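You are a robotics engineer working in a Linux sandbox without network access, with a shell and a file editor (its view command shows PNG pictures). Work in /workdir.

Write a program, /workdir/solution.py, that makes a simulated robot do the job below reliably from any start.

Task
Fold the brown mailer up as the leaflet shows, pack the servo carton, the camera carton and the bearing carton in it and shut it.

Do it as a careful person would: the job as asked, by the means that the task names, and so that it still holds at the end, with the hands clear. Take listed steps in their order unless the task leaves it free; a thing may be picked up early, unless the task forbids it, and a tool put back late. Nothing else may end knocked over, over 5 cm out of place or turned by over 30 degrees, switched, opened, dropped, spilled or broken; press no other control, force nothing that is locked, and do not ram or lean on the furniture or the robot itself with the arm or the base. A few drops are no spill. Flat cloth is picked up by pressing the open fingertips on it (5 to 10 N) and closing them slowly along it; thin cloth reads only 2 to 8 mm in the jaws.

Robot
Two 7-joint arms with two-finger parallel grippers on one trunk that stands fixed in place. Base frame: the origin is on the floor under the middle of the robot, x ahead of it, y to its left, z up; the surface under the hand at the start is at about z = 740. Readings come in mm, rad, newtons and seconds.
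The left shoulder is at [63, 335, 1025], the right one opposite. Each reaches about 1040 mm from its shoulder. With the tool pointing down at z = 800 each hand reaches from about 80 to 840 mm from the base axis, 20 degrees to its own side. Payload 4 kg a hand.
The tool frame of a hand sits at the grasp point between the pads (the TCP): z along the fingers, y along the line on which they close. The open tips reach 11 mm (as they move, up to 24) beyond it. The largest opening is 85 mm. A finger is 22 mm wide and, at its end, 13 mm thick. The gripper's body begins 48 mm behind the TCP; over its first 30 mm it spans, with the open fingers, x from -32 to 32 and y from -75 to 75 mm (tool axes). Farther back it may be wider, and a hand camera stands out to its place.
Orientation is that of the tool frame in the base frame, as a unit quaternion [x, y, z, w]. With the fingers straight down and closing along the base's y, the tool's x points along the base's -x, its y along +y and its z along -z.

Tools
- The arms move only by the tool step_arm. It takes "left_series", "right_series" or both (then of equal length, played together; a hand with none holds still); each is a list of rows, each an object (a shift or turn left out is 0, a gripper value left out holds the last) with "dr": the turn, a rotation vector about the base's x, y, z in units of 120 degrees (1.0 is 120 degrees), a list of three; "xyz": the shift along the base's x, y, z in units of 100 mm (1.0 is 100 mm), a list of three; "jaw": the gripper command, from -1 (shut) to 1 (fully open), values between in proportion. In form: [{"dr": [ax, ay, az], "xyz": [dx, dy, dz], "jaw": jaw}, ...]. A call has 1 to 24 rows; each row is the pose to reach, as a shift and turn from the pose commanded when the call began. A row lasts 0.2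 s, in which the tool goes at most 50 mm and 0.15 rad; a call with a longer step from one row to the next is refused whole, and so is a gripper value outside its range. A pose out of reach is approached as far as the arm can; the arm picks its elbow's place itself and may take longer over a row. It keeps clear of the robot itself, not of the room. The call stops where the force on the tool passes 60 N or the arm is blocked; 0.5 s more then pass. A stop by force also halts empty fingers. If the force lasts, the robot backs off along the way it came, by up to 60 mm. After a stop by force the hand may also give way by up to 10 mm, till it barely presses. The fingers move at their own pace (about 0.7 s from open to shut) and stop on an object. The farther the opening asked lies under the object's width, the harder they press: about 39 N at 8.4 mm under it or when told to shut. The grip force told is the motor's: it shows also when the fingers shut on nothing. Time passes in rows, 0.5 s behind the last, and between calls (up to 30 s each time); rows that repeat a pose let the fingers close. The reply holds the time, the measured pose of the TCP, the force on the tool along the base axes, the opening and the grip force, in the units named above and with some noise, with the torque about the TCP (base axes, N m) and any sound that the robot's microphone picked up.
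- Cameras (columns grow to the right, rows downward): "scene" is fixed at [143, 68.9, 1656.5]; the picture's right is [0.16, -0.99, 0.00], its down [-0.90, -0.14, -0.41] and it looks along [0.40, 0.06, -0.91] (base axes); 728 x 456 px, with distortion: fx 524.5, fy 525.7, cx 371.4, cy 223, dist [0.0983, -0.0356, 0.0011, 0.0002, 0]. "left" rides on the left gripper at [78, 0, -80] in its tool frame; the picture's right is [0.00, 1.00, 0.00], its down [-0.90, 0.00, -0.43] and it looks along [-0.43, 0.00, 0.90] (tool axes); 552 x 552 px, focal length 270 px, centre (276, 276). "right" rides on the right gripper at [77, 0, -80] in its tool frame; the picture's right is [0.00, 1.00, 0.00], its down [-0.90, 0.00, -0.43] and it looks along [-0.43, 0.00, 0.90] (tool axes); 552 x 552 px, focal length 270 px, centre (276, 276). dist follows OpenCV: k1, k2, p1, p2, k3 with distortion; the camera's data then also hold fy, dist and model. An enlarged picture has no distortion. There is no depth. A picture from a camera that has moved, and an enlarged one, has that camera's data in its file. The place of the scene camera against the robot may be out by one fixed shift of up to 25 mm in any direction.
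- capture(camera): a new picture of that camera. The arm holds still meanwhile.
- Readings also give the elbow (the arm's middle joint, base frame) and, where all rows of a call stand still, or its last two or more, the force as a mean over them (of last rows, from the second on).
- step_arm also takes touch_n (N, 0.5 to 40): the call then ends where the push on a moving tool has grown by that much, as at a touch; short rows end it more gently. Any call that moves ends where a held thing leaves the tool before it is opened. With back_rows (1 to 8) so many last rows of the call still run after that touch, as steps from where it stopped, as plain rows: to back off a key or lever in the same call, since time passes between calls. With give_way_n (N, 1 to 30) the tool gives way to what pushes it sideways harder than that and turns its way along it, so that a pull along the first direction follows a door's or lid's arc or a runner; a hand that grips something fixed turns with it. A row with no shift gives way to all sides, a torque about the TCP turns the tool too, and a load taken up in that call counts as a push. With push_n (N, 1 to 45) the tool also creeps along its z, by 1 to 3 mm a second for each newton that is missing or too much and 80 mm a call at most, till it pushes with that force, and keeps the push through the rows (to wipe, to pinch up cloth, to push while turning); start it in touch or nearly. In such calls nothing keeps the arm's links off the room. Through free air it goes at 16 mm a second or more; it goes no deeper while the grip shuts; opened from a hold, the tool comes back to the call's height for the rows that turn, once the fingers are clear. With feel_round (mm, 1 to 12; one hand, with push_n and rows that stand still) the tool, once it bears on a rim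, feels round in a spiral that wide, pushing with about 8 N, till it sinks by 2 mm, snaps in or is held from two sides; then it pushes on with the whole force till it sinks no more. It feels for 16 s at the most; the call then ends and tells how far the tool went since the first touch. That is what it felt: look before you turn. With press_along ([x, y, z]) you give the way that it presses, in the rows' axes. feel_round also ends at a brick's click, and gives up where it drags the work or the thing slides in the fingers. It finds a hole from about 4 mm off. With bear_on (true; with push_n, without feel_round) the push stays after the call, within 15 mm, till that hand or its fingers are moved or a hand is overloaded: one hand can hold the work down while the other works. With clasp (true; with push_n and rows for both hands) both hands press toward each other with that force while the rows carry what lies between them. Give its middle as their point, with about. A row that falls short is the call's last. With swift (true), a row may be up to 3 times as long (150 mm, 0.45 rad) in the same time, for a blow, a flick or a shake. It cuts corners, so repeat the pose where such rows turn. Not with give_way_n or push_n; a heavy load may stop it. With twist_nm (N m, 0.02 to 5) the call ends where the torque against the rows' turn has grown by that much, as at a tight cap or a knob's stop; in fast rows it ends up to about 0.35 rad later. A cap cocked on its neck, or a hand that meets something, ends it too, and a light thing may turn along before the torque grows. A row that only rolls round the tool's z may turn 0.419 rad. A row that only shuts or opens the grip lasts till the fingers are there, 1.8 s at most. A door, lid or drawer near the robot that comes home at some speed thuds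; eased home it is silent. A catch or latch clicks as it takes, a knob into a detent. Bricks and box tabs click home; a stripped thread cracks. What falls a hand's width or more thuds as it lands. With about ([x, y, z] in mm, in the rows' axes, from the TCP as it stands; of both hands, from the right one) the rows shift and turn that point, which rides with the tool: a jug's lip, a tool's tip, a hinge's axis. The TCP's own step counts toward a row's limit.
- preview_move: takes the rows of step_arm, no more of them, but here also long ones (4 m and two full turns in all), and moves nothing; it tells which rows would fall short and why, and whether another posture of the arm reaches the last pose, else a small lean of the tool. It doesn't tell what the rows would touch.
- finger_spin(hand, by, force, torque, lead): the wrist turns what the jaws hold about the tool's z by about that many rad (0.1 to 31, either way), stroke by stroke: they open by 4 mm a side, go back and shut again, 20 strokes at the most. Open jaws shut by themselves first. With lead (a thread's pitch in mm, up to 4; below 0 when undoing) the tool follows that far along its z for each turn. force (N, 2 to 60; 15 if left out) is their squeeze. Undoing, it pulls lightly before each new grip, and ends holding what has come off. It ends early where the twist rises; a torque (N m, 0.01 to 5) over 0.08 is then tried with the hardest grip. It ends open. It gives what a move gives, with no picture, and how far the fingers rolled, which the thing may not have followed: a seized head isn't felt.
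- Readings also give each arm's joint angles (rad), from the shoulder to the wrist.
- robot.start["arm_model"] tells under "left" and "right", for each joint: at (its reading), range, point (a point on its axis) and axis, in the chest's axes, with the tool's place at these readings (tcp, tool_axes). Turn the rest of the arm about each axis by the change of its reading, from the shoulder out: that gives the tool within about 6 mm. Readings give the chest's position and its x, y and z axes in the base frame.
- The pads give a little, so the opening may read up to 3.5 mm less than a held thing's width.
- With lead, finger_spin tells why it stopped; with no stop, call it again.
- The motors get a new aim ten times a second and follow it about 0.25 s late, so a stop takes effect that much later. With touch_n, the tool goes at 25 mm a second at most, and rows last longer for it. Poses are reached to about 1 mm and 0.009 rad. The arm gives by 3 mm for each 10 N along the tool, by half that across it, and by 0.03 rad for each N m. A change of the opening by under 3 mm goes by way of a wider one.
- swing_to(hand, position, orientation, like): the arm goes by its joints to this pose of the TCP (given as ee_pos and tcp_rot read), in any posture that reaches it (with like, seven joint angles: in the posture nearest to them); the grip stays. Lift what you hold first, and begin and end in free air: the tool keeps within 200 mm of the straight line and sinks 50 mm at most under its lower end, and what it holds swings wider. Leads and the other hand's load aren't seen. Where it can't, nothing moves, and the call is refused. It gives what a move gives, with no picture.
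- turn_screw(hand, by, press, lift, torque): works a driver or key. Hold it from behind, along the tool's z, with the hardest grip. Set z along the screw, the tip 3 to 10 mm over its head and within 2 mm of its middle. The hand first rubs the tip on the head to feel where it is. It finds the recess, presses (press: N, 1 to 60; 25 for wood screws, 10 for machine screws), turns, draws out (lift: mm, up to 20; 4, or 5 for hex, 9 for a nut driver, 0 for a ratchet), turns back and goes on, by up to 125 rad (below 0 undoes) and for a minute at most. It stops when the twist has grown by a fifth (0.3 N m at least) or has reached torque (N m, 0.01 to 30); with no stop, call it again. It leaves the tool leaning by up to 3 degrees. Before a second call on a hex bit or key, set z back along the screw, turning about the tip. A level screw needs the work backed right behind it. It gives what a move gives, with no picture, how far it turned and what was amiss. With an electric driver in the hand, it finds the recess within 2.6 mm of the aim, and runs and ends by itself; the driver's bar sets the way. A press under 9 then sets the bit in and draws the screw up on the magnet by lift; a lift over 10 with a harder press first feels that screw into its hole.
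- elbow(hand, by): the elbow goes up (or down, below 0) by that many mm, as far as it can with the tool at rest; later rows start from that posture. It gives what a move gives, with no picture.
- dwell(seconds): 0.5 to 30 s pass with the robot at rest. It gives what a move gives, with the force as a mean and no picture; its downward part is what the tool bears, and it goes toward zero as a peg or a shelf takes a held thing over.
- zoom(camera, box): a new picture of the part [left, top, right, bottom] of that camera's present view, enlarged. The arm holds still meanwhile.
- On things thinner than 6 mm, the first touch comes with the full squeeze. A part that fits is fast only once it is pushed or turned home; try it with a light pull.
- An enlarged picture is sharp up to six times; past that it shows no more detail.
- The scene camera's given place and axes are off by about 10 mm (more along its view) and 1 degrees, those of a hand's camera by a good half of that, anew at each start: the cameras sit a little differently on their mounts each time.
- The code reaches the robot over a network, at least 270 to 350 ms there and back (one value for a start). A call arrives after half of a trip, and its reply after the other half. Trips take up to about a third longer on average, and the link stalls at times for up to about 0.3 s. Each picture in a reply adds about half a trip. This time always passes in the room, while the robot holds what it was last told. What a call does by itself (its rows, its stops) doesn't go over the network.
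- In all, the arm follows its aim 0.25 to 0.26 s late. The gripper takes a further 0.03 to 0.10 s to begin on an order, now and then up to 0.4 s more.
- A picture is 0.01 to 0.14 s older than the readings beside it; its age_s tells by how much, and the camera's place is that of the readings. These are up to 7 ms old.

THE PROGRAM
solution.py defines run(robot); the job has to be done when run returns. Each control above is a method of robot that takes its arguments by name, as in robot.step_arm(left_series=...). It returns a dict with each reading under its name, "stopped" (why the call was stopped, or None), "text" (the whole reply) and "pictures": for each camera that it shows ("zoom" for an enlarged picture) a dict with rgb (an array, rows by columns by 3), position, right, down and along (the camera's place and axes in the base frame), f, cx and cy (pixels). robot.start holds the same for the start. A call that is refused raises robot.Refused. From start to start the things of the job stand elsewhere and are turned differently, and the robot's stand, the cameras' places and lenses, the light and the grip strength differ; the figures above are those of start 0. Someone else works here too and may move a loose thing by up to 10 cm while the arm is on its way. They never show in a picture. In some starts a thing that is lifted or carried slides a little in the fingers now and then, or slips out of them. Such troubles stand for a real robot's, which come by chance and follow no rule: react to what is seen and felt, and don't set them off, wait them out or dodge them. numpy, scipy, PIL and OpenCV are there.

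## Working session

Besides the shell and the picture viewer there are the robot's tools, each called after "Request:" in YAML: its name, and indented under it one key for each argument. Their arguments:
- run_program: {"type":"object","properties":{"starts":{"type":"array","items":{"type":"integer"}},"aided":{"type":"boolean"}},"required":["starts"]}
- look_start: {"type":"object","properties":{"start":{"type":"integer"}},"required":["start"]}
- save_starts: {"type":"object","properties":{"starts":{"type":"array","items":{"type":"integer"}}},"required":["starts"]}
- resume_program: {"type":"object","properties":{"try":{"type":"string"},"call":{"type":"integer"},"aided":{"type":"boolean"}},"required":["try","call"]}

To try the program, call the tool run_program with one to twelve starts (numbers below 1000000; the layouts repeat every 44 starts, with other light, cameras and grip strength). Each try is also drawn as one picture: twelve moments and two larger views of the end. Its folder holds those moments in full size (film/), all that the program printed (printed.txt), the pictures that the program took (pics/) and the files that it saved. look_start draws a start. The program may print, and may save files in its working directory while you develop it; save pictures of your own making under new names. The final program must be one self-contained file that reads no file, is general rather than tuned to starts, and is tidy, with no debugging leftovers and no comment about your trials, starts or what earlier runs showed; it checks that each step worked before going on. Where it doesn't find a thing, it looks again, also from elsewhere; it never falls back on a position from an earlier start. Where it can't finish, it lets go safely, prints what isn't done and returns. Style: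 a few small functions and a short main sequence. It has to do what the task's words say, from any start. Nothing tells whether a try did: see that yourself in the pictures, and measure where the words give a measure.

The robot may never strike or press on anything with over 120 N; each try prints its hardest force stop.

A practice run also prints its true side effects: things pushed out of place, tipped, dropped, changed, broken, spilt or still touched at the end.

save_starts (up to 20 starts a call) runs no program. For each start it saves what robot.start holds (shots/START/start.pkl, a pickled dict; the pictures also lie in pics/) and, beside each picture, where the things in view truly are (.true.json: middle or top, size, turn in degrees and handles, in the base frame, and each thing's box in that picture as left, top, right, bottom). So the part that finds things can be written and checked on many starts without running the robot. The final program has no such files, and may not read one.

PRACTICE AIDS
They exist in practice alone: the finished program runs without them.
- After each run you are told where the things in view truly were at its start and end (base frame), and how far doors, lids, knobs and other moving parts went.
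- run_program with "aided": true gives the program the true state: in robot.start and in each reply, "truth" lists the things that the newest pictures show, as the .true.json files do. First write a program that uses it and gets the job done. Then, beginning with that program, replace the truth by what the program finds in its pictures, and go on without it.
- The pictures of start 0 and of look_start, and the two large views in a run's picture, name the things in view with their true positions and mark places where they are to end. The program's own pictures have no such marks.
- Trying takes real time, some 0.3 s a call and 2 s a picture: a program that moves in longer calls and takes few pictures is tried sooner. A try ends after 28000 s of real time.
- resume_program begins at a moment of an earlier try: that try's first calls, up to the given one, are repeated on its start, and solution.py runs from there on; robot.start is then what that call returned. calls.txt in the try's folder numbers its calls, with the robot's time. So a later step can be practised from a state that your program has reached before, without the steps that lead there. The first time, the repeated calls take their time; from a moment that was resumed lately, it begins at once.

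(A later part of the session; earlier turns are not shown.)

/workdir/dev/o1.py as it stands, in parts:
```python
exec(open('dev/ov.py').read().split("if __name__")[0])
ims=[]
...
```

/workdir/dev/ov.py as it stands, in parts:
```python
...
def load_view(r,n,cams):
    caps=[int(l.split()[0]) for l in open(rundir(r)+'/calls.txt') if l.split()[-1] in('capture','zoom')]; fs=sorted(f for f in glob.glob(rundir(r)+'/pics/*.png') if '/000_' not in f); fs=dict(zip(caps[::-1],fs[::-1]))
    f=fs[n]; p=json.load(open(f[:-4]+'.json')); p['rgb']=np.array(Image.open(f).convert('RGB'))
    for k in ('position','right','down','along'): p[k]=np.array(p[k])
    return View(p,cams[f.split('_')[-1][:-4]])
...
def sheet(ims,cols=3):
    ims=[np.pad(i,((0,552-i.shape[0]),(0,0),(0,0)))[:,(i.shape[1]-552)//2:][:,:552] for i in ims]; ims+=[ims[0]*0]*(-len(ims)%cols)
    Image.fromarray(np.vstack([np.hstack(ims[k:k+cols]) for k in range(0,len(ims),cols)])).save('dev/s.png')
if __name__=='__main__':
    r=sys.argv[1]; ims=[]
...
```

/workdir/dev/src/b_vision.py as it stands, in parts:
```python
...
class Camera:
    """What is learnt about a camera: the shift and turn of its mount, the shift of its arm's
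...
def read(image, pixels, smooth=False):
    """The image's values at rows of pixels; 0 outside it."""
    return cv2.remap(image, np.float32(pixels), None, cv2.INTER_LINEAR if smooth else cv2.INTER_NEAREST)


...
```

```bash
cd /workdir; grep -n "^def " dev/steps.py | tr '\n' ' '; awk '/^def pack/,/^def [a-oq-z]/' dev/steps.py | head -60;  j(){ awk -F'|' -v a=$2 -v b=$3 '{n=substr($1,2)+0; if(n>=a&&n<=b){split($3,l,"] \\[");split($4,r,"] \\["); print $1,$2,l[1]"]","|",r[1]"]"}}' runs/057_start$1/joints.txt; }; j 0 433 447;  grep 'STEP 16' -A200 runs/057_start29/log.txt | cut -c1-220 | grep -v 'carton.*-[0-9][0-9][0-9]'
```

```text
2:def shift(x=0, y=0, z=0): return vec(x, y, z, 0, 0, 0, 0) 3:def anchor(h): 7:def press(h, q, force=24, z=90, level=None): 13:def let_go(h, z=90): 18:def stand_by(h, z=150): 20:def lift_edge(g, h, B, out, hinge, length, along, az, top=60, force=14): 36:def sweep_way(B, out, hinge, length, along, az, lean, overlap, angles): 43:def fold_front(g, h, B, y, top=152): 50:def carry(g, h, B, T, y, az): 55:def raise_back(g, h, B, y=-20): 66:def fold_ear(g, h, B, sx, wall=82, top=155, rho=30): 79:def angle(g, name): return g.truth['brown mailer ' + name]['now'] 80:def walls(g): 106:def hold_base(g, o): 108:def ears(g, h): 111:def unclamp(g, h): 113:def square(g, h): 120:def side_keys(h): return ' '.join(['FW BW']+[h.name[0].upper()+k for k in ('OW','WT','IW','FE','BE')]) 121:def raise_side(g, h): 132:def roll_side(g, h): 148:def lock_side(g, h): 159:def retire(h): 161:def swap(g, holder): 165:def hold_ridge(g, h, x=-15): 169:def crease(g, h, tip, hinge, last, dwell): 182:def hold_lid(g, h): 185:def free_lid(g, h): 188:def fold_tuck(g, h): 192:def fold_wing(g, h): 197:def shut(g, h): 213:def carton(g,name): 216:def where(g,name): 218:def pack(g,h,name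,x,y,drop=0): 227:def nudge(g,h,x,y0,y1,lean): 230:def pack_all(g,h): 235:def firm(g,h): def pack(g,h,name,x,y,drop=0):
    l,w,ht=CARTONS[name]; C=carton(g,name); z=ht-10.5
    h.travel(C.at(0,0,z,-8,0,180,w+22),70)
    h.move(C.at(0,0,z,-8,0,180,0),rest=1); print('grip',h.read('opening'))
    B=g.box(); P=lambda z,gap:B.at(x,y,z,-8,0,180,gap)
    h.gap=w; h.sync()
    q=h.aim.copy(); q[2]=72+z; q[6]=w-9
    h.move(q,P(72+z,w-9),P(z+12+drop,w-9),sync=False); h.move(P(z+2.5+drop,w-9),mm=4,sync=False); g.show('down',h,'none')
    h.move(P(z+2.5+drop,w+5),rest=2,sync=False); h.move(P(36,w+5)); g.show('up',h,'none'); where(g,name)
def nudge(g,h,x,y0,y1,lean):
def pack_all(g,h):
    pack(g,h,'camera',19,-10); nudge(g,h,19,32,-9,-8); where(g,'camera')
    pack(g,h,'bearing',-9,16); nudge(g,h,-19,-18,19,0); where(g,'bearing')
    pack(g,h,'servo',4,5,7); h.by(dz=90); g.call('capture',camera=h.name)
    for n in CARTONS: where(g,n)
def firm(g,h):
#433   step_   [-19 221 137] F[0 0 0] |  [-20  -7  88] F[0 1 0]
#435   step_   [-18 220 137] F[ 1 -1  0] |  [ 18 -11  42] F[0 0 1]
#436   step_   [-18 220 137] F[0 0 1] |  [ 19 -11  17] F[ 0  1 -1]
#437   step_   [-18 220 137] F[-1  0  1] |  [ 17 -10   9] F[0 0 0]
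#438   step_   [-18 220 137] F[0 0 0] |  [ 18 -10   9] F[0 0 0]
#439   step_   [-18 220 137] F[0 0 0] |  [ 19 -11  33] F[0 0 0]
#440   step_   [-18 220 137] F[0 0 0] |  [17 32 28] F[ 1 -1  0]
#441   step_   [-18 220 137] F[0 0 1] |  [17 -9 13] F[0 0 0]
#442   step_   [-18 220 137] F[-1  1  0] |  [18 -5 30] F[0 0 0]
#443   step_   [-18 220 137] F[0 0 0] |  [-15  -3 101] F[-1  0  0]
#444   step_   [-18 220 137] F[ 0 -1  1] |  [-15   1 101] F[ 0 -1  0]
#446   step_   [-18 220 137] F[ 0  1 -1] |  [ -18 -217   85] F[ 0 -1  1]
#447   step_   [-18 220 137] F[-1  0  0] |  [ -19 -217   89] F[-1  0  0]
#408 STEP 16 pack right camera t=906 16:59:13
#423   fit 1 m 1.52 d 0.4 [472.9 143.7  11.8] err [ 0.9 -0.3 -0.2] 
#435   carton camera [512.5 108.5  11.2] err [ 3.5 -0.5 -0.8] ('in', array([ 18.7, -28.5,  10. ]), 0)
#435 STEP 17 pack right bearing t=948 16:59:42
#448   fit 1 m 1.47 d 0.3 [488.5 135.2   7.2] err [1.5 0.2 0.2] 
#461   carton bearing [483.5 184.5  21. ] err [12.5 -1.5 18. ] ('in', array([-9.7, 52.6, 10. ]), 0)
#461 STEP 18 pack right servo t=1012 17:00:22
#467   fit 1 m 1.51 d 0.6 [486.8 133.7   7.1] err [-0.2 -1.3  0.1] 
#474   fit 1 m 1.38 d 0.4 [463.7 145.   11.9] err [ 0.7  0.  -0.1] 
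#486   fit 1 m 1.30 d 0.5 [463.7 145.1  11.9] err [ 0.7  0.1 -0.1] 
#495   carton servo [481.5 152.   20.2] err [14.5 -1.   7.2] ('in', array([ 5.6,  7. , 22. ]), 31)
#495 STEP 19 fold_tuck left t=1066 17:00:59
#501   fit 1 m 0.82 d 0.5 [464.1 144.6  11.8] err [ 1.1 -0.4 -0.2] 
#504   fit 1 m 0.83 d 0.6 [465.3 144.5  12.5] err [ 1.3 -0.5 -0.5] 
#511   fit 1 m 1.43 d 1.0 [471.1 146.3  13.3] err [ 6.1  1.3 -0.7] 
#522   fit 1 m 0.95 d 0.3 [471.9 146.4  14.1] err [6.9 0.4 0.1] 
#522  confirm tuck 24 | Fr 89/84 Ba 88/93 Li 13/2 Tu 5/24 LR 80/85 RFE 90/82 RBE 90/94 RW -21/-13 RO 90/91 RR 81/86 RI 98/94
#522 FAILED the tuck crease stands at 24 degrees [ 22 200 240] F[0 0 0] [ -4 -92  60] F[-1 -1 19] [-80.  58. -93. 103.  23.  64.  63.] [  -1.   69.  -74.   85.   59.   60. -153.]
#537   fit 1 m 0.91 d 0.5 [471.3 146.7  16.9] err [ 1.3 -0.3 -0.1] 
#541   fit 1 m 0.85 d 0.6 [473.2 146.8  18.3] err [ 1.2 -0.2  0.3] 
#549   fit 1 m 1.56 d 0.8 [479.1 147.4  20.3] err [ 4.1 -0.6  0.3] 
#560   fit 1 m 0.99 d 0.3 [479.1 149.   20.8] err [ 4.1  0.  -0.2] 
#560  confirm tuck 34 | Fr 89/86 Ba 91/94 Li 13/0 Tu 5/34 LR 80/84 LI 100/94 RFE 90/77 RW -25/-16 RO 90/91 RR 81/86 RI 98/94
#560 STEP 20 fold_wing left t=1216 17:03:24
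#565   fit 1 m 1.73 d 1.1 [480.8 148.8  24.1] err [ 0.8 -2.2  0.1] 
#573   fit 1 m 1.84 d 0.9 [464.5 144.9  12.1] err [ 1.5 -2.1  0.1] 
#577   fit 1 m 1.08 d 0.3 [464.2 144.3  12.2] err [ 1.2 -2.7  0.2] 
#589   fit 1 m 1.13 d 0.6 [465.8 135.3   7.8] err [ 0.8 -0.7 -0.2] 
#589  confirm left wing 92 | Fr 90/90 Ba 91/91 Li 16/16 LFE 89/81 LW 34/92 LO 90/90 LR 95/84 LI 85/94 RFE 90/73 RBE 90/94 RW -19/-17 RO 90/86 RR 81/85 RI 98/94
#589 STEP 21 fold_wing right t=1286 17:04:34
#596 FAILED the left hand falls short of its aim [-31 104 101] F[0 0 1] [ -18 -220  138] F[0 0 0] [ -49.   55.  -82.  120.   54.   51. -156.] [-16.  68. -94.  94.  64.  83. 109.]
#597 angles Fr 90/90 Ba 91/91 Li 15/16 Tu -5/36 LW 34/92 LO 90/90 LR 95/84 LI 85/94 RFE 90/73 RBE 90/94 RW -19/-17 RO 90/86 RR 81/85 RI 98/94
#597 END t=1312 17:04:49
```

```bash
cd /workdir; sed -n '227,229p;165,196p' dev/steps.py; cat > dev/pp.py <<'E'
exec(open('dev/ov.py').read().split("if __name__")[0])
cams={k:Camera() for k in ('left','right','scene')}; ims=[]
for a in sys.argv[1:]:
    r,ns=a.split(':')
    for n in ns.split(','):
        im=np.array(load_view(r,int(n),cams).picture['rgb']).copy(); cv2.putText(im,r+' '+n,(100,20),0,.6,(255,255,0),2); ims.append(im)
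sheet(ims,min(len(ims),4 if len(ims)!=6 else 3))
im=Image.open('dev/s.png'); k=min(1,1500/im.width); im.resize((int(im.width*k),int(im.height*k)),Image.LANCZOS).save('dev/s.png')
E
grep -E '^(4[2-9][0-9]|5[0-9][0-9]) .*capture' runs/057_start29/calls.txt | awk '{printf "%s ",$1}'; python3 dev/pp.py 057_29:434,460,494,511,520,522,587,589
```

```text
def hold_ridge(g, h, x=-15):
    s=h.side; B=g.box(); P=lambda x,y,z: B.at(x,s*y,z,0,s*18,90*s,30)
    h.move(P(-25,220,140)); h.move(P(-25,105,100),P(-25,93,69))
    press(h,P(x,93,0),force=20,z=69,level=61); g.show('ridge',h,LK)
def crease(g, h, tip, hinge, last, dwell):
    """tip(x, v, gap): the pose with the rear pad's edge at x, v beyond the flap's crease"""
    def push(a):
        x=np.interp(a,[20,45,100,130],hinge); pad=x-38*sin(a)+np.interp(a,[75,100,130],[11.3,0,-3])
        gap=np.interp(a,[20,60],[0,1])*(hinge[-1]+np.interp(a,[100,140],[12,1])-pad)
        return tip(pad+gap, 38*cos(a)+sin(a), gap)
    h.travel(tip(hinge[-1]+48,85,0)); h.move(tip(hinge[-1]+48,38,0))
    for a0,a1 in ((0,45),(45,90),(90,last)):
        h.move(*[push(a) for a in np.linspace(a0,a1,int(a1-a0)//4)],rest=1,sync=False); g.show('push %d'%a1,h,LK)
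    if dwell:
        h.move(tip(hinge[-1]-1,-37,0),rest=1,sync=False); g.call('dwell',seconds=dwell)
        g.show('shut %.1f'%h.read('opening'),h,LK)
    h.move(*[push(a) for a in np.linspace(last-8,last*.45,10)],tip(hinge[-1]+20,80,50),sync=False); g.show('rest',h,LK)
def hold_lid(g, h):
    B=g.box(); s=h.side; P=lambda y,gap: B.at(57,s*y,83+(y-70)*.58,0,s*60,-90*s,gap)
    h.travel(B.at(20,s*220,170,0,s*60,-90*s,60)); h.move(P(150,60),P(68,60)); h.move(P(68,0),rest=3); g.show('lid held',h,LK)
def free_lid(g, h):
    B=g.box(); s=h.side; P=lambda y,gap: B.at(57,s*y,83+(y-70)*.58,0,s*60,-90*s,gap)
    h.move(P(68,40),rest=2); h.move(P(160,40))
def fold_tuck(g, h):
    B=g.box(); s=h.side
    tip=lambda x,v,gap: B.at(x-gap/2,s*10,161+v,0,0,-90*s,gap)
    crease(g,h,tip,(50,42,47,60),112,0)
def fold_wing(g, h):
    B=g.box(); s=h.side
    tip=lambda x,v,gap: B.at(x-gap/2,s*(83.2+v),105,0,s*60,-90*s,gap)
    h.travel(B.at(20,s*200,140,0,s*60,-90*s,0))
    crease(g,h,tip,(48,45,53,57),171,0)
def nudge(g,h,x,y0,y1,lean):
    B=g.box(); P=lambda y,z:B.at(x,y,z,lean,0,180,0)
    h.move(P(y0,30),rest=1); h.move(P(y0,9),P(y1,9),mm=8,rest=1); g.show('pushed',h,'none'); h.move(P(y1-np.sign(y1-y0)*3,9),P(y1-np.sign(y1-y0)*3,95))
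423 434 438 440 448 460 467 474 477 479 486 494 501 504 511 520 521 522 537 541 549 558 559 560 565 573 577 587 588 589 597 
```

```bash
cd /workdir; ls; ls dev dev/src; wc -l dev/src/*; cat dev/src/a_geometry.py
```

```text
__pycache__
dev
pics
runs
shots
solution.py
start0
dev:
base.py
blank.png
col.py
debug.py
e1.py
e2.py
e3.py
e4.py
e5.py
e6.py
e7.py
e8.py
e9.py
ed.py
k1.py
k2.py
k3.py
k4.py
kin.py
lay.py
layouts.pk
leaf.png
lg
lib0.py
lib1.py
mk
o1.py
outl.py
ov.py
p
pp.py
rect.png
rect.py
s.png
sheet.py
sheet0.png
sheet1.png
sheet2.png
sheet3.png
sim.pk
sim.py
src
src_054
steps.py
steps_050.py
summ.py
t_survey.py
tr.py
util.py
v1.py
v2.py
v3.py
v4.py
v5.py
v6.py
v7.py
v8.py
x_back.py
x_short.py

dev/src:
a_geometry.py
b_vision.py
c_hands.py
d_plan.py
e_look.py
f_cartons.py
g_fold.py
h_main.py
  178 dev/src/a_geometry.py
  246 dev/src/b_vision.py
  215 dev/src/c_hands.py
  116 dev/src/d_plan.py
   88 dev/src/e_look.py
  122 dev/src/f_cartons.py
  321 dev/src/g_fold.py
   69 dev/src/h_main.py
 1355 total
"""Folds the mailer, packs the three cartons into it and shuts it.

Lengths are in mm and angles in degrees; heights count from the table top. The mailer's own
frame lies in the middle of its floor, with x toward the lid and y to the left.
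"""
import itertools
import re

import cv2
import numpy as np
from scipy.spatial.transform import Rotation

TABLE = np.array([0, 0, 740.0])
SIDE = {'left': 1, 'right': -1}


class Failed(Exception):
    """A step did not work; the text says what is not done."""


# ---------------------------------------------------------------- geometry

def vec(*values):
    return np.array(values, float)


def unit(vector):
    return vector / np.linalg.norm(vector)


def sin(angle):
    return np.sin(np.radians(angle))


def cos(angle):
    return np.cos(np.radians(angle))


def wrap(angle, period=360):
    return (angle + period / 2) % period - period / 2


def turn(rotation_vector):
    return cv2.Rodrigues(np.radians(vec(*rotation_vector)))[0]


def grid(*axes):
    return np.stack(np.meshgrid(*axes, indexing='ij'), -1).reshape(-1, len(axes)).astype(float)


def place(points, spots):
    """Points of a thing in the base frame, for one (x, y, yaw) of the thing or for many."""
    x, y, yaw = np.moveaxis(np.asarray(spots, float)[..., None], -2, 0)
    px, py, pz = np.asarray(points, float).T
    return np.stack(np.broadcast_arrays(x + cos(yaw) * px - sin(yaw) * py,
                                        y + sin(yaw) * px + cos(yaw) * py, pz), -1)


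def pose(x, y, z, lean_x=0, lean_y=0, azimuth=180, gap=0):
    """A hand's pose: where its fingertips are, the way the tool's back leans, the side its
    camera is on, and the opening of the fingers."""
    return vec(x, y, z, lean_x, lean_y, azimuth, gap)


def shift(x=0, y=0, z=0):
    return vec(x, y, z, 0, 0, 0, 0)


def with_gap(q, gap):
    return vec(*q[:6], gap)


class Frame:
    """The place of a thing on the table."""

    def __init__(self, x, y, yaw):
        self.spot = vec(x, y, yaw)

    def along(self, x, y):
        return place([(x, y, 0)], (0, 0, self.spot[2]))[0, :2]

    def at(self, x, y, z, lean_x=0, lean_y=0, azimuth=180, gap=0):
        """A hand's pose that is given in this frame."""
        return pose(*place([(x, y, z)], self.spot)[0], *self.along(lean_x, lean_y),
                    azimuth + self.spot[2], gap)

    def near(self, spot, mm, degrees):
        error = self.spot - spot
        return np.hypot(*error[:2]) < mm and abs(wrap(error[2])) < degrees


# ---------------------------------------------------------------- the mailer

def list_panels():
    """name: (the panel it hangs on, the way it points, how far out its crease is, outline)"""
    def scaled(points, sx, sy):
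        return [(sx * x, sy * y) for x, y in points]

    def across(points):
        return points + scaled(points[::-1], 1, -1)

    def lengthwise(points):
        return points + scaled(points[::-1], -1, 1)

    panels = {
        'floor': (None, (0, 0), 0, across([(-51.2, 87.2), (51.2, 87.2)])),
        'front': ('floor', (-1, 0), 51.2, across(
            [(-51.2, 84.6), (-111.8, 84.6), (-111.8, 11.3), (-106, 9.5), (-101.5, 3)])),
        'back': ('floor', (1, 0), 51.2, across([(51.2, 84.6), (111.7, 84.6)])),
        'lid': ('back', (1, 0), 111.7, across([(111.7, 77.7), (211.4, 77.7)])),
        'tuck': ('lid', (1, 0), 211.4, across(
            [(211.4, 72.8), (244, 72.8), (252.5, 70.7), (259.7, 65.7), (264, 59.5), (266, 51)]))}
    ear = [(54.5, 84.6), (55.5, 129), (58.4, 131.4), (94, 131.4), (108.4, 106.8), (109.8, 84.6)]
    wing = [(115, 77.7), (115.5, 84), (119.7, 95.5), (124.9, 103.1), (132.3, 111), (143.1, 120),
            (155.5, 128.8), (187, 128.8), (206, 77.7)]
    for side, s in SIDE.items():
        for name, parent, crease, outline in (
                ('front ear', 'front', 84.6, scaled(ear, -1, 1)),
                ('back ear', 'back', 84.6, ear),
                ('wing', 'lid', 77.7, wing),
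                ('outer', 'floor', 87.2, lengthwise([(52.6, 87.2), (52.6, 147.8)])),
                ('ridge', side + ' outer', 147.8, lengthwise([(48.7, 147.8), (48.7, 153.2)])),
                ('inner', side + ' ridge', 153.2,
                 lengthwise([(48.5, 153.2), (45.5, 212), (10, 212), (8, 214.5)]))):
            panels[f'{side} {name}'] = (parent, (0, s), crease, scaled(outline, 1, s))
    return panels


def rim_of(outline, spacing=7):
    """Points along an outline, each with the direction that points out of it."""
    corners = np.c_[outline, np.ones(len(outline))]
    up = (0, 0, np.sign(cv2.contourArea(np.float32(outline), oriented=True)))
    points, outward = [], []
    for a, b in zip(corners, np.roll(corners, -1, 0)):
        length = np.linalg.norm(b - a)
        count = int(length / spacing)
        points += [a + (b - a) * (k + .5) / count for k in range(count)]
        outward += [np.cross(b - a, up) / length] * count
    return np.array(points), np.array(outward)


PANELS = list_panels()
RIMS = {name: rim_of(panel[3]) for name, panel in PANELS.items()}
CREASES = list(PANELS)[1:]


class Mailer(Frame):
    """The mailer's place and the angles of its creases, with the doubt about each angle."""

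    def __init__(self, x, y, yaw, angles=None):
        super().__init__(x, y, yaw)
        self.angles = dict.fromkeys(CREASES, 0.0) | (angles or {})
        self.doubt = dict.fromkeys(CREASES, .3)

    def expect(self, angles, doubt):
        self.angles.update(angles)
        self.doubt.update(dict.fromkeys(angles, doubt))

    def hinged(self):
        """The turn and shift of each panel from where it lies in the flat blank."""
        moves = {'floor': (np.eye(3), np.zeros(3))}
        for name in CREASES:
            parent, (dx, dy), crease, _ = PANELS[name]
            fold, hinge = turn(vec(dy, -dx, 0) * self.angles[name]), vec(dx * crease, dy * crease, 1)
            turned, shifted = moves[parent]
            moves[name] = turned @ fold, shifted + turned @ (hinge - fold @ hinge)
        return moves

    def outlines(self):
        return [place(np.c_[PANELS[name][3], np.ones(len(PANELS[name][3]))] @ turned.T + shifted, self.spot)
                for name, (turned, shifted) in self.hinged().items()]

    def rim(self, out=0.0, up=0.0):
        """The edge points of all panels in the mailer's frame, moved out of and off each panel."""
        return np.vstack([(RIMS[name][0] + out * RIMS[name][1] + (0, 0, up)) @ turned.T + shifted
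                          for name, (turned, shifted) in self.hinged().items()])
```

```bash
cd /workdir; cat dev/src/b_vision.py
```

```text
# ---------------------------------------------------------------- seeing

CARD, MAT = 1, -1


class Camera:
    """What is learnt about a camera: the shift and turn of its mount, the shift of its arm's
    readings, and its colour cast."""
    DOUBT = [4, 4, 8, .5, .5, .5, 1.5, 1.5, 1.5]

    def __init__(self):
        self.error, self.cast = np.zeros(9), 0.0


class View:
    """A picture, with its pixels sorted into brown card, blue mat and all else."""

    def __init__(self, picture, camera):
        self.picture, self.camera = picture, camera
        self.axes = np.array([picture['right'], picture['down'], picture['along']])
        self.rgb = cv2.GaussianBlur(np.float32(picture['rgb']), (0, 0), .7) + 4
        self.warmth = self.rgb[..., 0] - self.rgb[..., 2]
        self.sort_pixels()

    def sort_pixels(self):
        red, green, blue = np.moveaxis(np.log(self.rgb), 2, 0)
        self.tint, self.greenness = red - blue - self.camera.cast, green - (red + blue) / 2
        plain = (abs(self.greenness - .04) < .12) & (self.rgb.max(2) > 30)
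        warm = self.tint > np.where(self.rgb[..., 0] > 250, .1, .2)
        self.kind = np.float32(CARD * (plain & warm & (self.tint < 1.2))
                               + MAT * (plain & (self.tint < -.1) & (self.tint > -.8)))

    def local(self, points):
        mount, twist, arm = self.camera.error.reshape(3, 3)
        return (points + (TABLE + arm - self.picture['position'])) @ (turn(twist) @ self.axes).T + mount

    def project(self, points):
        picture, local = self.picture, self.local(points)
        x, y = np.moveaxis(local[..., :2] / np.maximum(local[..., 2:], 10), -1, 0)
        if 'dist' in picture:
            k1, k2, p1, p2, k3 = picture['dist']
            r2 = np.minimum(x * x + y * y, 1.5)
            gain = 1 + r2 * (k1 + r2 * (k2 + r2 * k3))
            x, y = (x * gain + 2 * p1 * x * y + p2 * (r2 + 2 * x * x),
                    y * gain + 2 * p2 * x * y + p1 * (r2 + 2 * y * y))
        return np.stack([picture['cx'] + picture['f'] * x,
                         picture['cy'] + picture.get('fy', picture['f']) * y], -1) - .5

    def cover(self, outlines):
        """The pixels that these outlines fill."""
        mask = np.zeros(self.kind.shape, np.uint8)
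        for outline in outlines:
            cv2.fillPoly(mask, [np.int32(self.project(outline) * 16)], 1, shift=4)
        return mask


def read(image, pixels, smooth=False):
    """The image's values at rows of pixels; 0 outside it."""
    return cv2.remap(image, np.float32(pixels), None, cv2.INTER_LINEAR if smooth else cv2.INTER_NEAREST)


def search(views, mailer, spots):
    """Of these places, the one where most of the mailer's edges have card inside and mat outside."""
    inner, outer, scores = mailer.rim(-10)[::6], mailer.rim(14)[::6], []
    for some in np.array_split(spots, len(spots) // 4000 + 1):
        pairs = [read(view.kind, view.project(place(inner, some)))
                 - read(view.kind, view.project(place(outer, some))) for view in views]
        scores.append((np.hstack(pairs) == CARD - MAT).sum(1))
    return spots[np.hstack(scores).argmax()]


def match_edges(view, mailer, reach):
    """Looks for the step from card to mat near each point of the mailer's expected silhouette.
    Gives the points found, the way out at each, where the step lies that way and how sure it is,
    and the share of the points in sight that were found."""
    points, beside, above = (place(mailer.rim(*by), mailer.spot) for by in ((0, 0), (1, 0), (0, 1)))
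    pixels = view.project(points)
    tangent = view.project(points + np.cross(above - points, beside - points)) - pixels
    way = tangent[:, ::-1] * (1, -1) / (np.linalg.norm(tangent, axis=1, keepdims=True) + 1e-9)
    mask = np.float32(view.cover(mailer.outlines()))
    way *= np.diff(read(mask, pixels[:, None] + vec(3, -3)[:, None] * way[:, None]))
    line = pixels[:, None] + np.arange(-reach - 3, reach + 4)[:, None] * way[:, None]
    kind, warmth = (np.lib.stride_tricks.sliding_window_view(values, 7, 1)
                    for values in (read(view.kind, line), read(view.warmth, line, True)))
    step = (kind[..., 0] == CARD) & (kind[..., 6] == MAT)
    strength = step * (warmth[..., :3].sum(2) - warmth[..., 4:].sum(2))
    best = (strength * np.exp(-np.linspace(-1, 1, 2 * reach + 1) ** 2 / 2)).argmax(1)
    found = np.flatnonzero(strength.max(1) > 40)
    profile = warmth[found, best[found]]
    card_share = ((profile - profile[:, 6:]) / (profile[:, :1] - profile[:, 6:])).clip(0, 1)
    thickness = abs(((view.project(above) - pixels) * way).sum(1))[found]
    offset = best[found] - reach - 3.5 + card_share.sum(1) - thickness
    noise = np.hypot(.5, .5 * view.picture['f'] / view.local(points[found])[:, 2])
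    in_sight = way.any(1) & (kind[:, reach, [0, 6]] != 0).all(1)
    return found, way[found], (pixels[found] * way[found]).sum(1) + offset, noise, in_sight.sum()


def fit(views, mailer, cameras=(), reaches=(14, 14, 8, 8, 4, 3, 3)):
    """Moves and bends the mailer, and corrects these cameras, till its edges match the views.
    Gives the share of the visible edges that match, and how far off its place may be."""
    def put(values):
        mailer.spot = values[:3]
        mailer.angles = dict(zip(CREASES, values[3:]))
        for camera, error in zip(cameras, values[3 + len(CREASES):].reshape(-1, 9)):
            camera.error = error

    def misses(values):
        put(values)
        points = place(mailer.rim(), mailer.spot)
        return np.hstack([((view.project(points[found]) * way).sum(1) - seen) / noise
                          for view, (found, way, seen, noise, _) in zip(views, matches)])

    values = expected = np.hstack([mailer.spot, [mailer.angles[name] for name in CREASES],
                                   *[camera.error for camera in cameras]])
    doubt = np.hstack([5, 5, 2, [mailer.doubt[name] for name in CREASES], Camera.DOUBT * len(cameras)])
    for reach in reaches:
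        matches = [match_edges(view, mailer, reach) for view in views]
        miss = misses(values)
        slopes = np.stack([(misses(values + nudge) - miss) / .01 for nudge in .01 * np.eye(len(values))], 1)
        weighted = slopes.T / (1 + (3 * miss / reach) ** 2)
        spread = np.linalg.inv(weighted @ slopes + np.diag(doubt ** -2))
        values = values - spread @ (weighted @ miss + (values - expected) / doubt ** 2)
        put(values)
    matched = (abs(miss) < 2.5).sum() / max(sum(match[4] for match in matches), 30)
    return matched, np.sqrt(np.diag(spread)[:3] @ (1, 1, 4))


def likeliest_angle(views, mailer, crease, usual):
    """The angle of this crease at which the mailer covers the most card and the least mat."""
    def overlap(angle):
        outlines = Mailer(*mailer.spot, mailer.angles | {crease: angle}).outlines()
        return sum((core * view.cover(outlines)).sum() for view, core in zip(views, cores)) - 5 * abs(angle - usual)

    square = np.ones((7, 7), np.uint8)
    cores = [cv2.erode(view.kind, square).clip(0, 1) + cv2.dilate(view.kind, square).clip(-1, 0) for view in views]
    return max(range(usual % 5, usual + 35, 5), key=overlap)


def learn_casts(views, mailer):
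    """Sets each camera's colour cast from the tints of the blank and of the mat around it."""
    inner, outer = (place(mailer.rim(out), mailer.spot) for out in (-10, 14))
    for camera in {view.camera for view in views}:
        tints = np.hstack([read(view.tint, view.project(np.stack([inner, outer])))
                           for view in views if view.camera is camera])
        card, mat = tints[:, (tints[0] > .1) & (tints[1] < .1) & (tints[1] != 0)]
        if len(mat) > 30:
            camera.cast += (np.median(card) + 2 * np.median(mat)) / 3
    for view in views:
        view.sort_pixels()


# ---------------------------------------------------------------- the table and the cartons

CELL = 5
MAP_X, MAP_Y = np.arange(100, 950, CELL), np.arange(-450, 700, CELL)
MAP = grid(MAP_X, MAP_Y, [0]).reshape(len(MAP_X), len(MAP_Y), 3)
CARTONS = {'camera': (46, 46, 16), 'bearing': (50, 36, 16), 'servo': (56, 42, 21)}


def cells(points):
    return (points[..., 1::-1] - (MAP_Y[0], MAP_X[0])) / CELL


def patches(outlines):
    """The map's cells under these outlines."""
    mask = np.zeros(MAP.shape[:2], np.uint8)
    for outline in outlines:
        cv2.fillPoly(mask, [np.int32(cells(outline).round())], 1)
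    return mask


def filled(mask, size):
    """The mask with its holes and bays of less than so many cells filled."""
    return cv2.morphologyEx(np.uint8(mask), cv2.MORPH_CLOSE, np.ones((size, size), np.uint8))


def depth_in(mask):
    """How far each cell lies inside the mask; below 0 outside it."""
    inside, outside = (cv2.distanceTransform(np.uint8(part), cv2.DIST_L2, 5) for part in (mask > 0, mask == 0))
    return (inside - outside) * CELL


def distance_to(spot):
    return np.linalg.norm(MAP[..., :2] - spot[:2], axis=2)


def mat_seen(views, mailer):
    """The cells where the mat is bare or lies under the mailer, and the mat's front edge."""
    square = np.ones((5, 5), np.uint8)
    bare = np.max([cv2.morphologyEx(np.uint8(read(view.kind, view.project(MAP)) == MAT), cv2.MORPH_OPEN, square)
                   for view in views], 0)
    _, parts = cv2.connectedComponents(filled(bare | patches(mailer.outlines()), 5))
    mat = parts == parts.flat[distance_to(mailer.spot).argmin()]
    front = MAP_X[((mat & bare).sum(1) > 30).argmax()]
    return mat & (MAP[..., 0] >= front), front


def carton_pixels(view, mailer, name):
    """1 where the view shows this carton's colour, 0.5 for white, -1 for the mat, the mailer and
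    the other cartons, and a little less than 0 for all else."""
    tint, greenness, red = view.tint, view.greenness, view.rgb[..., 0]
    on_mailer = (cv2.dilate(view.cover(mailer.outlines()), np.ones((5, 5))) > 0) & (view.kind == CARD)
    bright = red > min(1.3 * np.median(red[view.kind == MAT]), 250)
    colours = {'camera': (greenness > .14) & (tint < -.15),
               'bearing': (abs(greenness - .15) < .3) & (tint > np.where(bright, .25, .7)) & ~on_mailer,
               'servo': (greenness < -.14) & (tint < .1)}
    other = (view.kind == MAT) | on_mailer | np.any(list(colours.values()), 0)
    return np.float32(np.select([view.rgb.max(2) < 35, colours[name], other, bright], [-.01, 1, -1, .5], -.1))


def carton_corners(name):
    length, width, height = CARTONS[name]
    return grid((-length / 2, length / 2), (-width / 2, width / 2), (0, height))


def find_carton(views, mailer, name, within):
    """The place of a carton whose middle lies in these cells of the map, or None."""
    images = [carton_pixels(view, mailer, name) for view in views]
    tops = np.array([read(image, view.project(MAP + (0, 0, CARTONS[name][2])))
                     for view, image in zip(views, images)])
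    seen = np.maximum((tops != 0).sum(0), 1)
    colour, ground = (np.float32((tops == value).sum(0) / seen) for value in (1, -1))
    middle, large = (cv2.boxFilter(3 * colour - .5 * ground, -1, (n, n), normalize=False) for n in (15, 23))
    island = (cv2.blur(colour, (7, 7)) - (large - middle) / 304 - .4) * within
    if island.max() < .15:
        return None

    def overlap(spot):
        total = 0
        for view, image in zip(views, images):
            corners = view.project(place(carton_corners(name), spot)) * 2
            (left, top), (right, bottom) = np.int32(corners.min(0) - 2), np.int32(corners.max(0) + 3)
            if max(right - left, bottom - top) < 600:
                mask = np.zeros((bottom - top, right - left), np.uint8)
                cv2.fillConvexPoly(mask, cv2.convexHull(np.int32((corners - (left, top)) * 16)), 1, shift=4)
                part = cv2.warpAffine(image, np.float32([[2, 0, -left], [0, 2, -top]]), mask.shape[::-1])
                total += (part * mask).sum()
        return total

    spot = MAP.reshape(-1, 3)[island.argmax()]
    spot = max(spot + grid((-8, 0, 8), (-8, 0, 8), range(0, 180, 15)), key=overlap)
    for size in (4, 3, 2, 1.5, 1, .5):
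        spot = max(spot + size * grid((0, -1, 1), (0, -1, 1), (0, -1.5, 1.5)), key=overlap)
    return Frame(*spot)
```

```bash
cd /workdir; cat dev/src/c_hands.py
```

```text
# ---------------------------------------------------------------- moving

UPPER_ARM, FOREARM = 421, 314


def tip_length(gap):
    """How far the fingertips reach beyond the tool's origin."""
    return np.interp(gap, [0, 21, 43, 64, 85], [24.1, 24.1, 22, 17.9, 11.2])


def tool_axes(q):
    return turn((-q[4], q[3], 0)) @ turn((0, 0, q[5])) @ np.diag([1, -1, -1])


def wrist(q):
    return q[:3] - 334 * tool_axes(q)[:, 2]


def shoulder(side):
    return vec(60, 335 * side, 1025) - TABLE


def arm_line(side, q, out=70):
    """Shoulder, elbow, wrist and fingertips at this pose, with the elbow swung out by this angle."""
    reach = wrist(q) - shoulder(side)
    length, ahead = np.clip(np.linalg.norm(reach), 200, 730), unit(reach)
    along = (length ** 2 + UPPER_ARM ** 2 - FOREARM ** 2) / (2 * length)
    aside = turn(-side * out * ahead) @ unit(vec(0, 0, 1) - ahead[2] * ahead)
    elbow = shoulder(side) + along * ahead + np.sqrt(UPPER_ARM ** 2 - along ** 2) * aside
    return np.array([shoulder(side), elbow, wrist(q), q[:3]])


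def posture(side, q):
    """The joint angles at this pose, with the elbow out so far that the wrist can roll both ways."""
    def joints(out):
        links = np.array([(0, 0, 1), *map(unit, np.diff(arm_line(side, q, out), axis=0))])
        hinges = [vec(0, 1, 0), *np.cross(links[:-1], links[1:]), -tool_axes(q)[:, 1]]
        twists = [np.arctan2(np.cross(a, b) @ link, a @ b) for a, b, link in zip(hinges, hinges[1:], links)]
        bends = np.arccos((links[:-1] * links[1:]).sum(1))
        return np.degrees(np.insert(twists * vec(-side, side, side, side), (1, 2, 3), bends))
    return min(map(joints, (70, 80, 90, 55, 40)), key=lambda angles: max(abs(angles[6]), 165))


class Hand:
    """One arm, moved through fingertip poses."""

    def __init__(self, rig, name):
        self.rig, self.name, self.side = rig, name, SIDE[name]
        self.other = None
        self.bearing, self.post, self.taken_at = 0, None, None
        self.aim = pose(0, 0, 0, gap=min(self.reading('opening'), 85))
        self.sync()

    def reading(self, key):
        return self.rig.reply[f'{self.name}_{key}']

    def joints(self):
        return np.degrees(self.reading('joint angles'))

    def force(self):
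        return vec(*(self.rig.reply.get(f'{self.name}_mean force') or self.reading('wrist_force')))

    def is_free(self):
        return np.linalg.norm(self.force()) < 2.5

    def tool_frame(self, q):
        axes = tool_axes(q)
        return q[:3] + self.origin() - axes[:, 2] * tip_length(q[6]), axes

    def origin(self):
        return TABLE + self.rig.cameras[self.name].error[6:]

    def measured(self):
        axes = Rotation.from_quat(self.reading('tcp_rot')).as_matrix()
        back, gap = -axes[:, 2], self.aim[6]
        slant = max(np.hypot(*back[:2]), 1e-9)
        lean = back[:2] / slant * np.degrees(np.arctan2(slant, back[2]))
        x, y, _ = turn((-lean[1], lean[0], 0)).T @ axes[:, 0]
        tip = self.reading('ee_pos') - self.origin() - back * tip_length(gap)
        return pose(*tip, *lean, np.degrees(np.arctan2(y, x)), gap)

    def sync(self):
        self.aim = self.measured()

    def rows(self, way, mm):
        """The way cut into steps of at most so many mm."""
        rows, start = [], self.aim
        for end in way:
            end = pose(*end[:5], start[5] + wrap(end[5] - start[5]), end[6])
            length = np.linalg.norm(self.tool_frame(end)[0] - self.tool_frame(start)[0])
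            angle = np.hypot(*(end - start)[3:5]) + abs(end - start)[5]
            rows += list(np.linspace(start, end, int(max(length / mm, angle / 8)) + 2)[1:])
            start = end
        return rows

    def play(self, rows, **options):
        origin, axes = self.tool_frame(self.aim)
        series = [{'xyz': list((position - origin) / 100),
                   'dr': list(Rotation.from_matrix(turned @ axes.T).as_rotvec(degrees=True) / 120),
                   'jaw': float(np.clip(q[6] / 42.5 - 1, -1, 1))}
                  for q, (position, turned) in zip(rows, map(self.tool_frame, rows))]
        self.aim = rows[-1]
        return self.rig.call('step_arm', **{f'{self.name}_series': series}, **options)['stopped']

    def move(self, *way, mm=45, rest=0, sync=True):
        """Goes through the poses and rests for so many rows. With sync off, the way goes on
        from the pose last asked for, which keeps up a push."""
        if sync and self.is_free():
            self.sync()
        rows = self.rows(way, mm)
        rows += rows[-1:] * rest
        stops = 0
        while rows:
            some, rows = rows[:24], rows[24:]
            why = self.play(some)
            if why:
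                self.sync()
                stops += 1
                row = re.search(r'row (\d+)', why)
                if stops > 3 or not row or not ('held thing' in why or self.other.name in why):
                    raise Failed(f'the {self.name} hand was {why}')
                rows = self.rows(some[int(row.group(1)) - 1:] + rows, 45)
            self.other.keep_bearing(renew=bool(why))
        if self.is_free() and abs(wrap(self.measured() - self.aim)).max() > 4:
            self.sync()

    def placed(self, q):
        """A pose that is given in the mailer's frame, mirrored for the right hand."""
        return self.rig.mailer.at(*(q * vec(1, self.side, 1, 1, self.side, self.side, 1)))

    def work(self, *way, sync=False, **options):
        self.move(*map(self.placed, way), sync=sync, **options)

    def rise(self, height):
        self.sync()
        if self.aim[2] < height - 3:
            self.move(self.aim + shift(z=height - self.aim[2]))

    def travel(self, q, height=0):
        """Goes to a pose by way of this height, and there takes the posture that suits the pose."""
        self.rise(height or q[2])
        end = q + shift(z=max(height - q[2], 0))
        joints = posture(self.side, end)
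        if abs(joints - self.joints())[6] > 110:
            self.swing(self.aim + pose(0, 0, 0, azimuth=self.side * (posture(self.side, self.aim) - joints)[6]))
        self.move(end)
        if abs(wrap(self.measured() - end))[:6].max() > 6:
            raise Failed(f'the {self.name} hand falls short of its aim')
        if abs(joints - self.joints()).max() > 15:
            self.swing(end)
        if height > q[2]:
            self.move(q)

    def swing(self, q):
        """Goes to a pose in free air and to its usual posture, however the arm was wound before."""
        position, axes = self.tool_frame(q)
        self.rig.call('swing_to', hand=self.name, position=list(position), like=list(np.radians(posture(self.side, q))),
                      orientation=list(Rotation.from_matrix(axes).as_quat()))
        self.sync()

    def lower_elbow(self):
        """Takes the elbow well out, which keeps the wrist from straightening."""
        by = TABLE[2] + arm_line(self.side, self.aim, 85)[1, 2] - self.reading('elbow')[2]
        if by < -30:
            self.rig.call('elbow', hand=self.name, by=by)

    def bear(self, force):
        """Presses down and keeps pressing while the other hand works."""
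        self.play([self.aim] * 6, push_n=force, press_along=[0, 0, -1], bear_on=True)
        self.bearing = force

    def keep_bearing(self, renew=False):
        if self.bearing and (renew or self.force()[2] < .6 * self.bearing):
            self.sync()
            self.bear(self.bearing)

    def let_go(self):
        """Takes the fingers straight up from what they press on."""
        if self.bearing:
            self.bearing, self.post = 0, None
            self.rig.call('step_arm', **{f'{self.name}_series': [{'xyz': [0, 0, .4]}]})
            self.sync()

    def view(self):
        return self.rig.view(self.name)


class Rig:
    """The robot, its newest readings and what it knows of the mailer."""

    def __init__(self, robot):
        self.robot, self.reply = robot, robot.start
        self.cameras = {name: Camera() for name in ('left', 'right', 'scene')}
        self.left, self.right = self.hands = Hand(self, 'left'), Hand(self, 'right')
        self.left.other, self.right.other = self.right, self.left
        self.mailer, self.cartons, self.table, self.station = Mailer(0, 0, 0), {}, None, None
        self.clicks = 0

    def call(self, tool, **arguments):
        try:
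            reply = getattr(self.robot, tool)(**arguments)
        except self.robot.Refused as why:
            raise Failed(f'{tool} was refused: {why}') from None
        if 'left_ee_pos' in reply:
            self.reply = reply
        self.clicks += 'click' in reply['text']
        return reply

    def wait(self, seconds):
        self.call('dwell', seconds=seconds)

    def view(self, camera):
        return View(self.call('capture', camera=camera)['pictures'][camera], self.cameras[camera])
```

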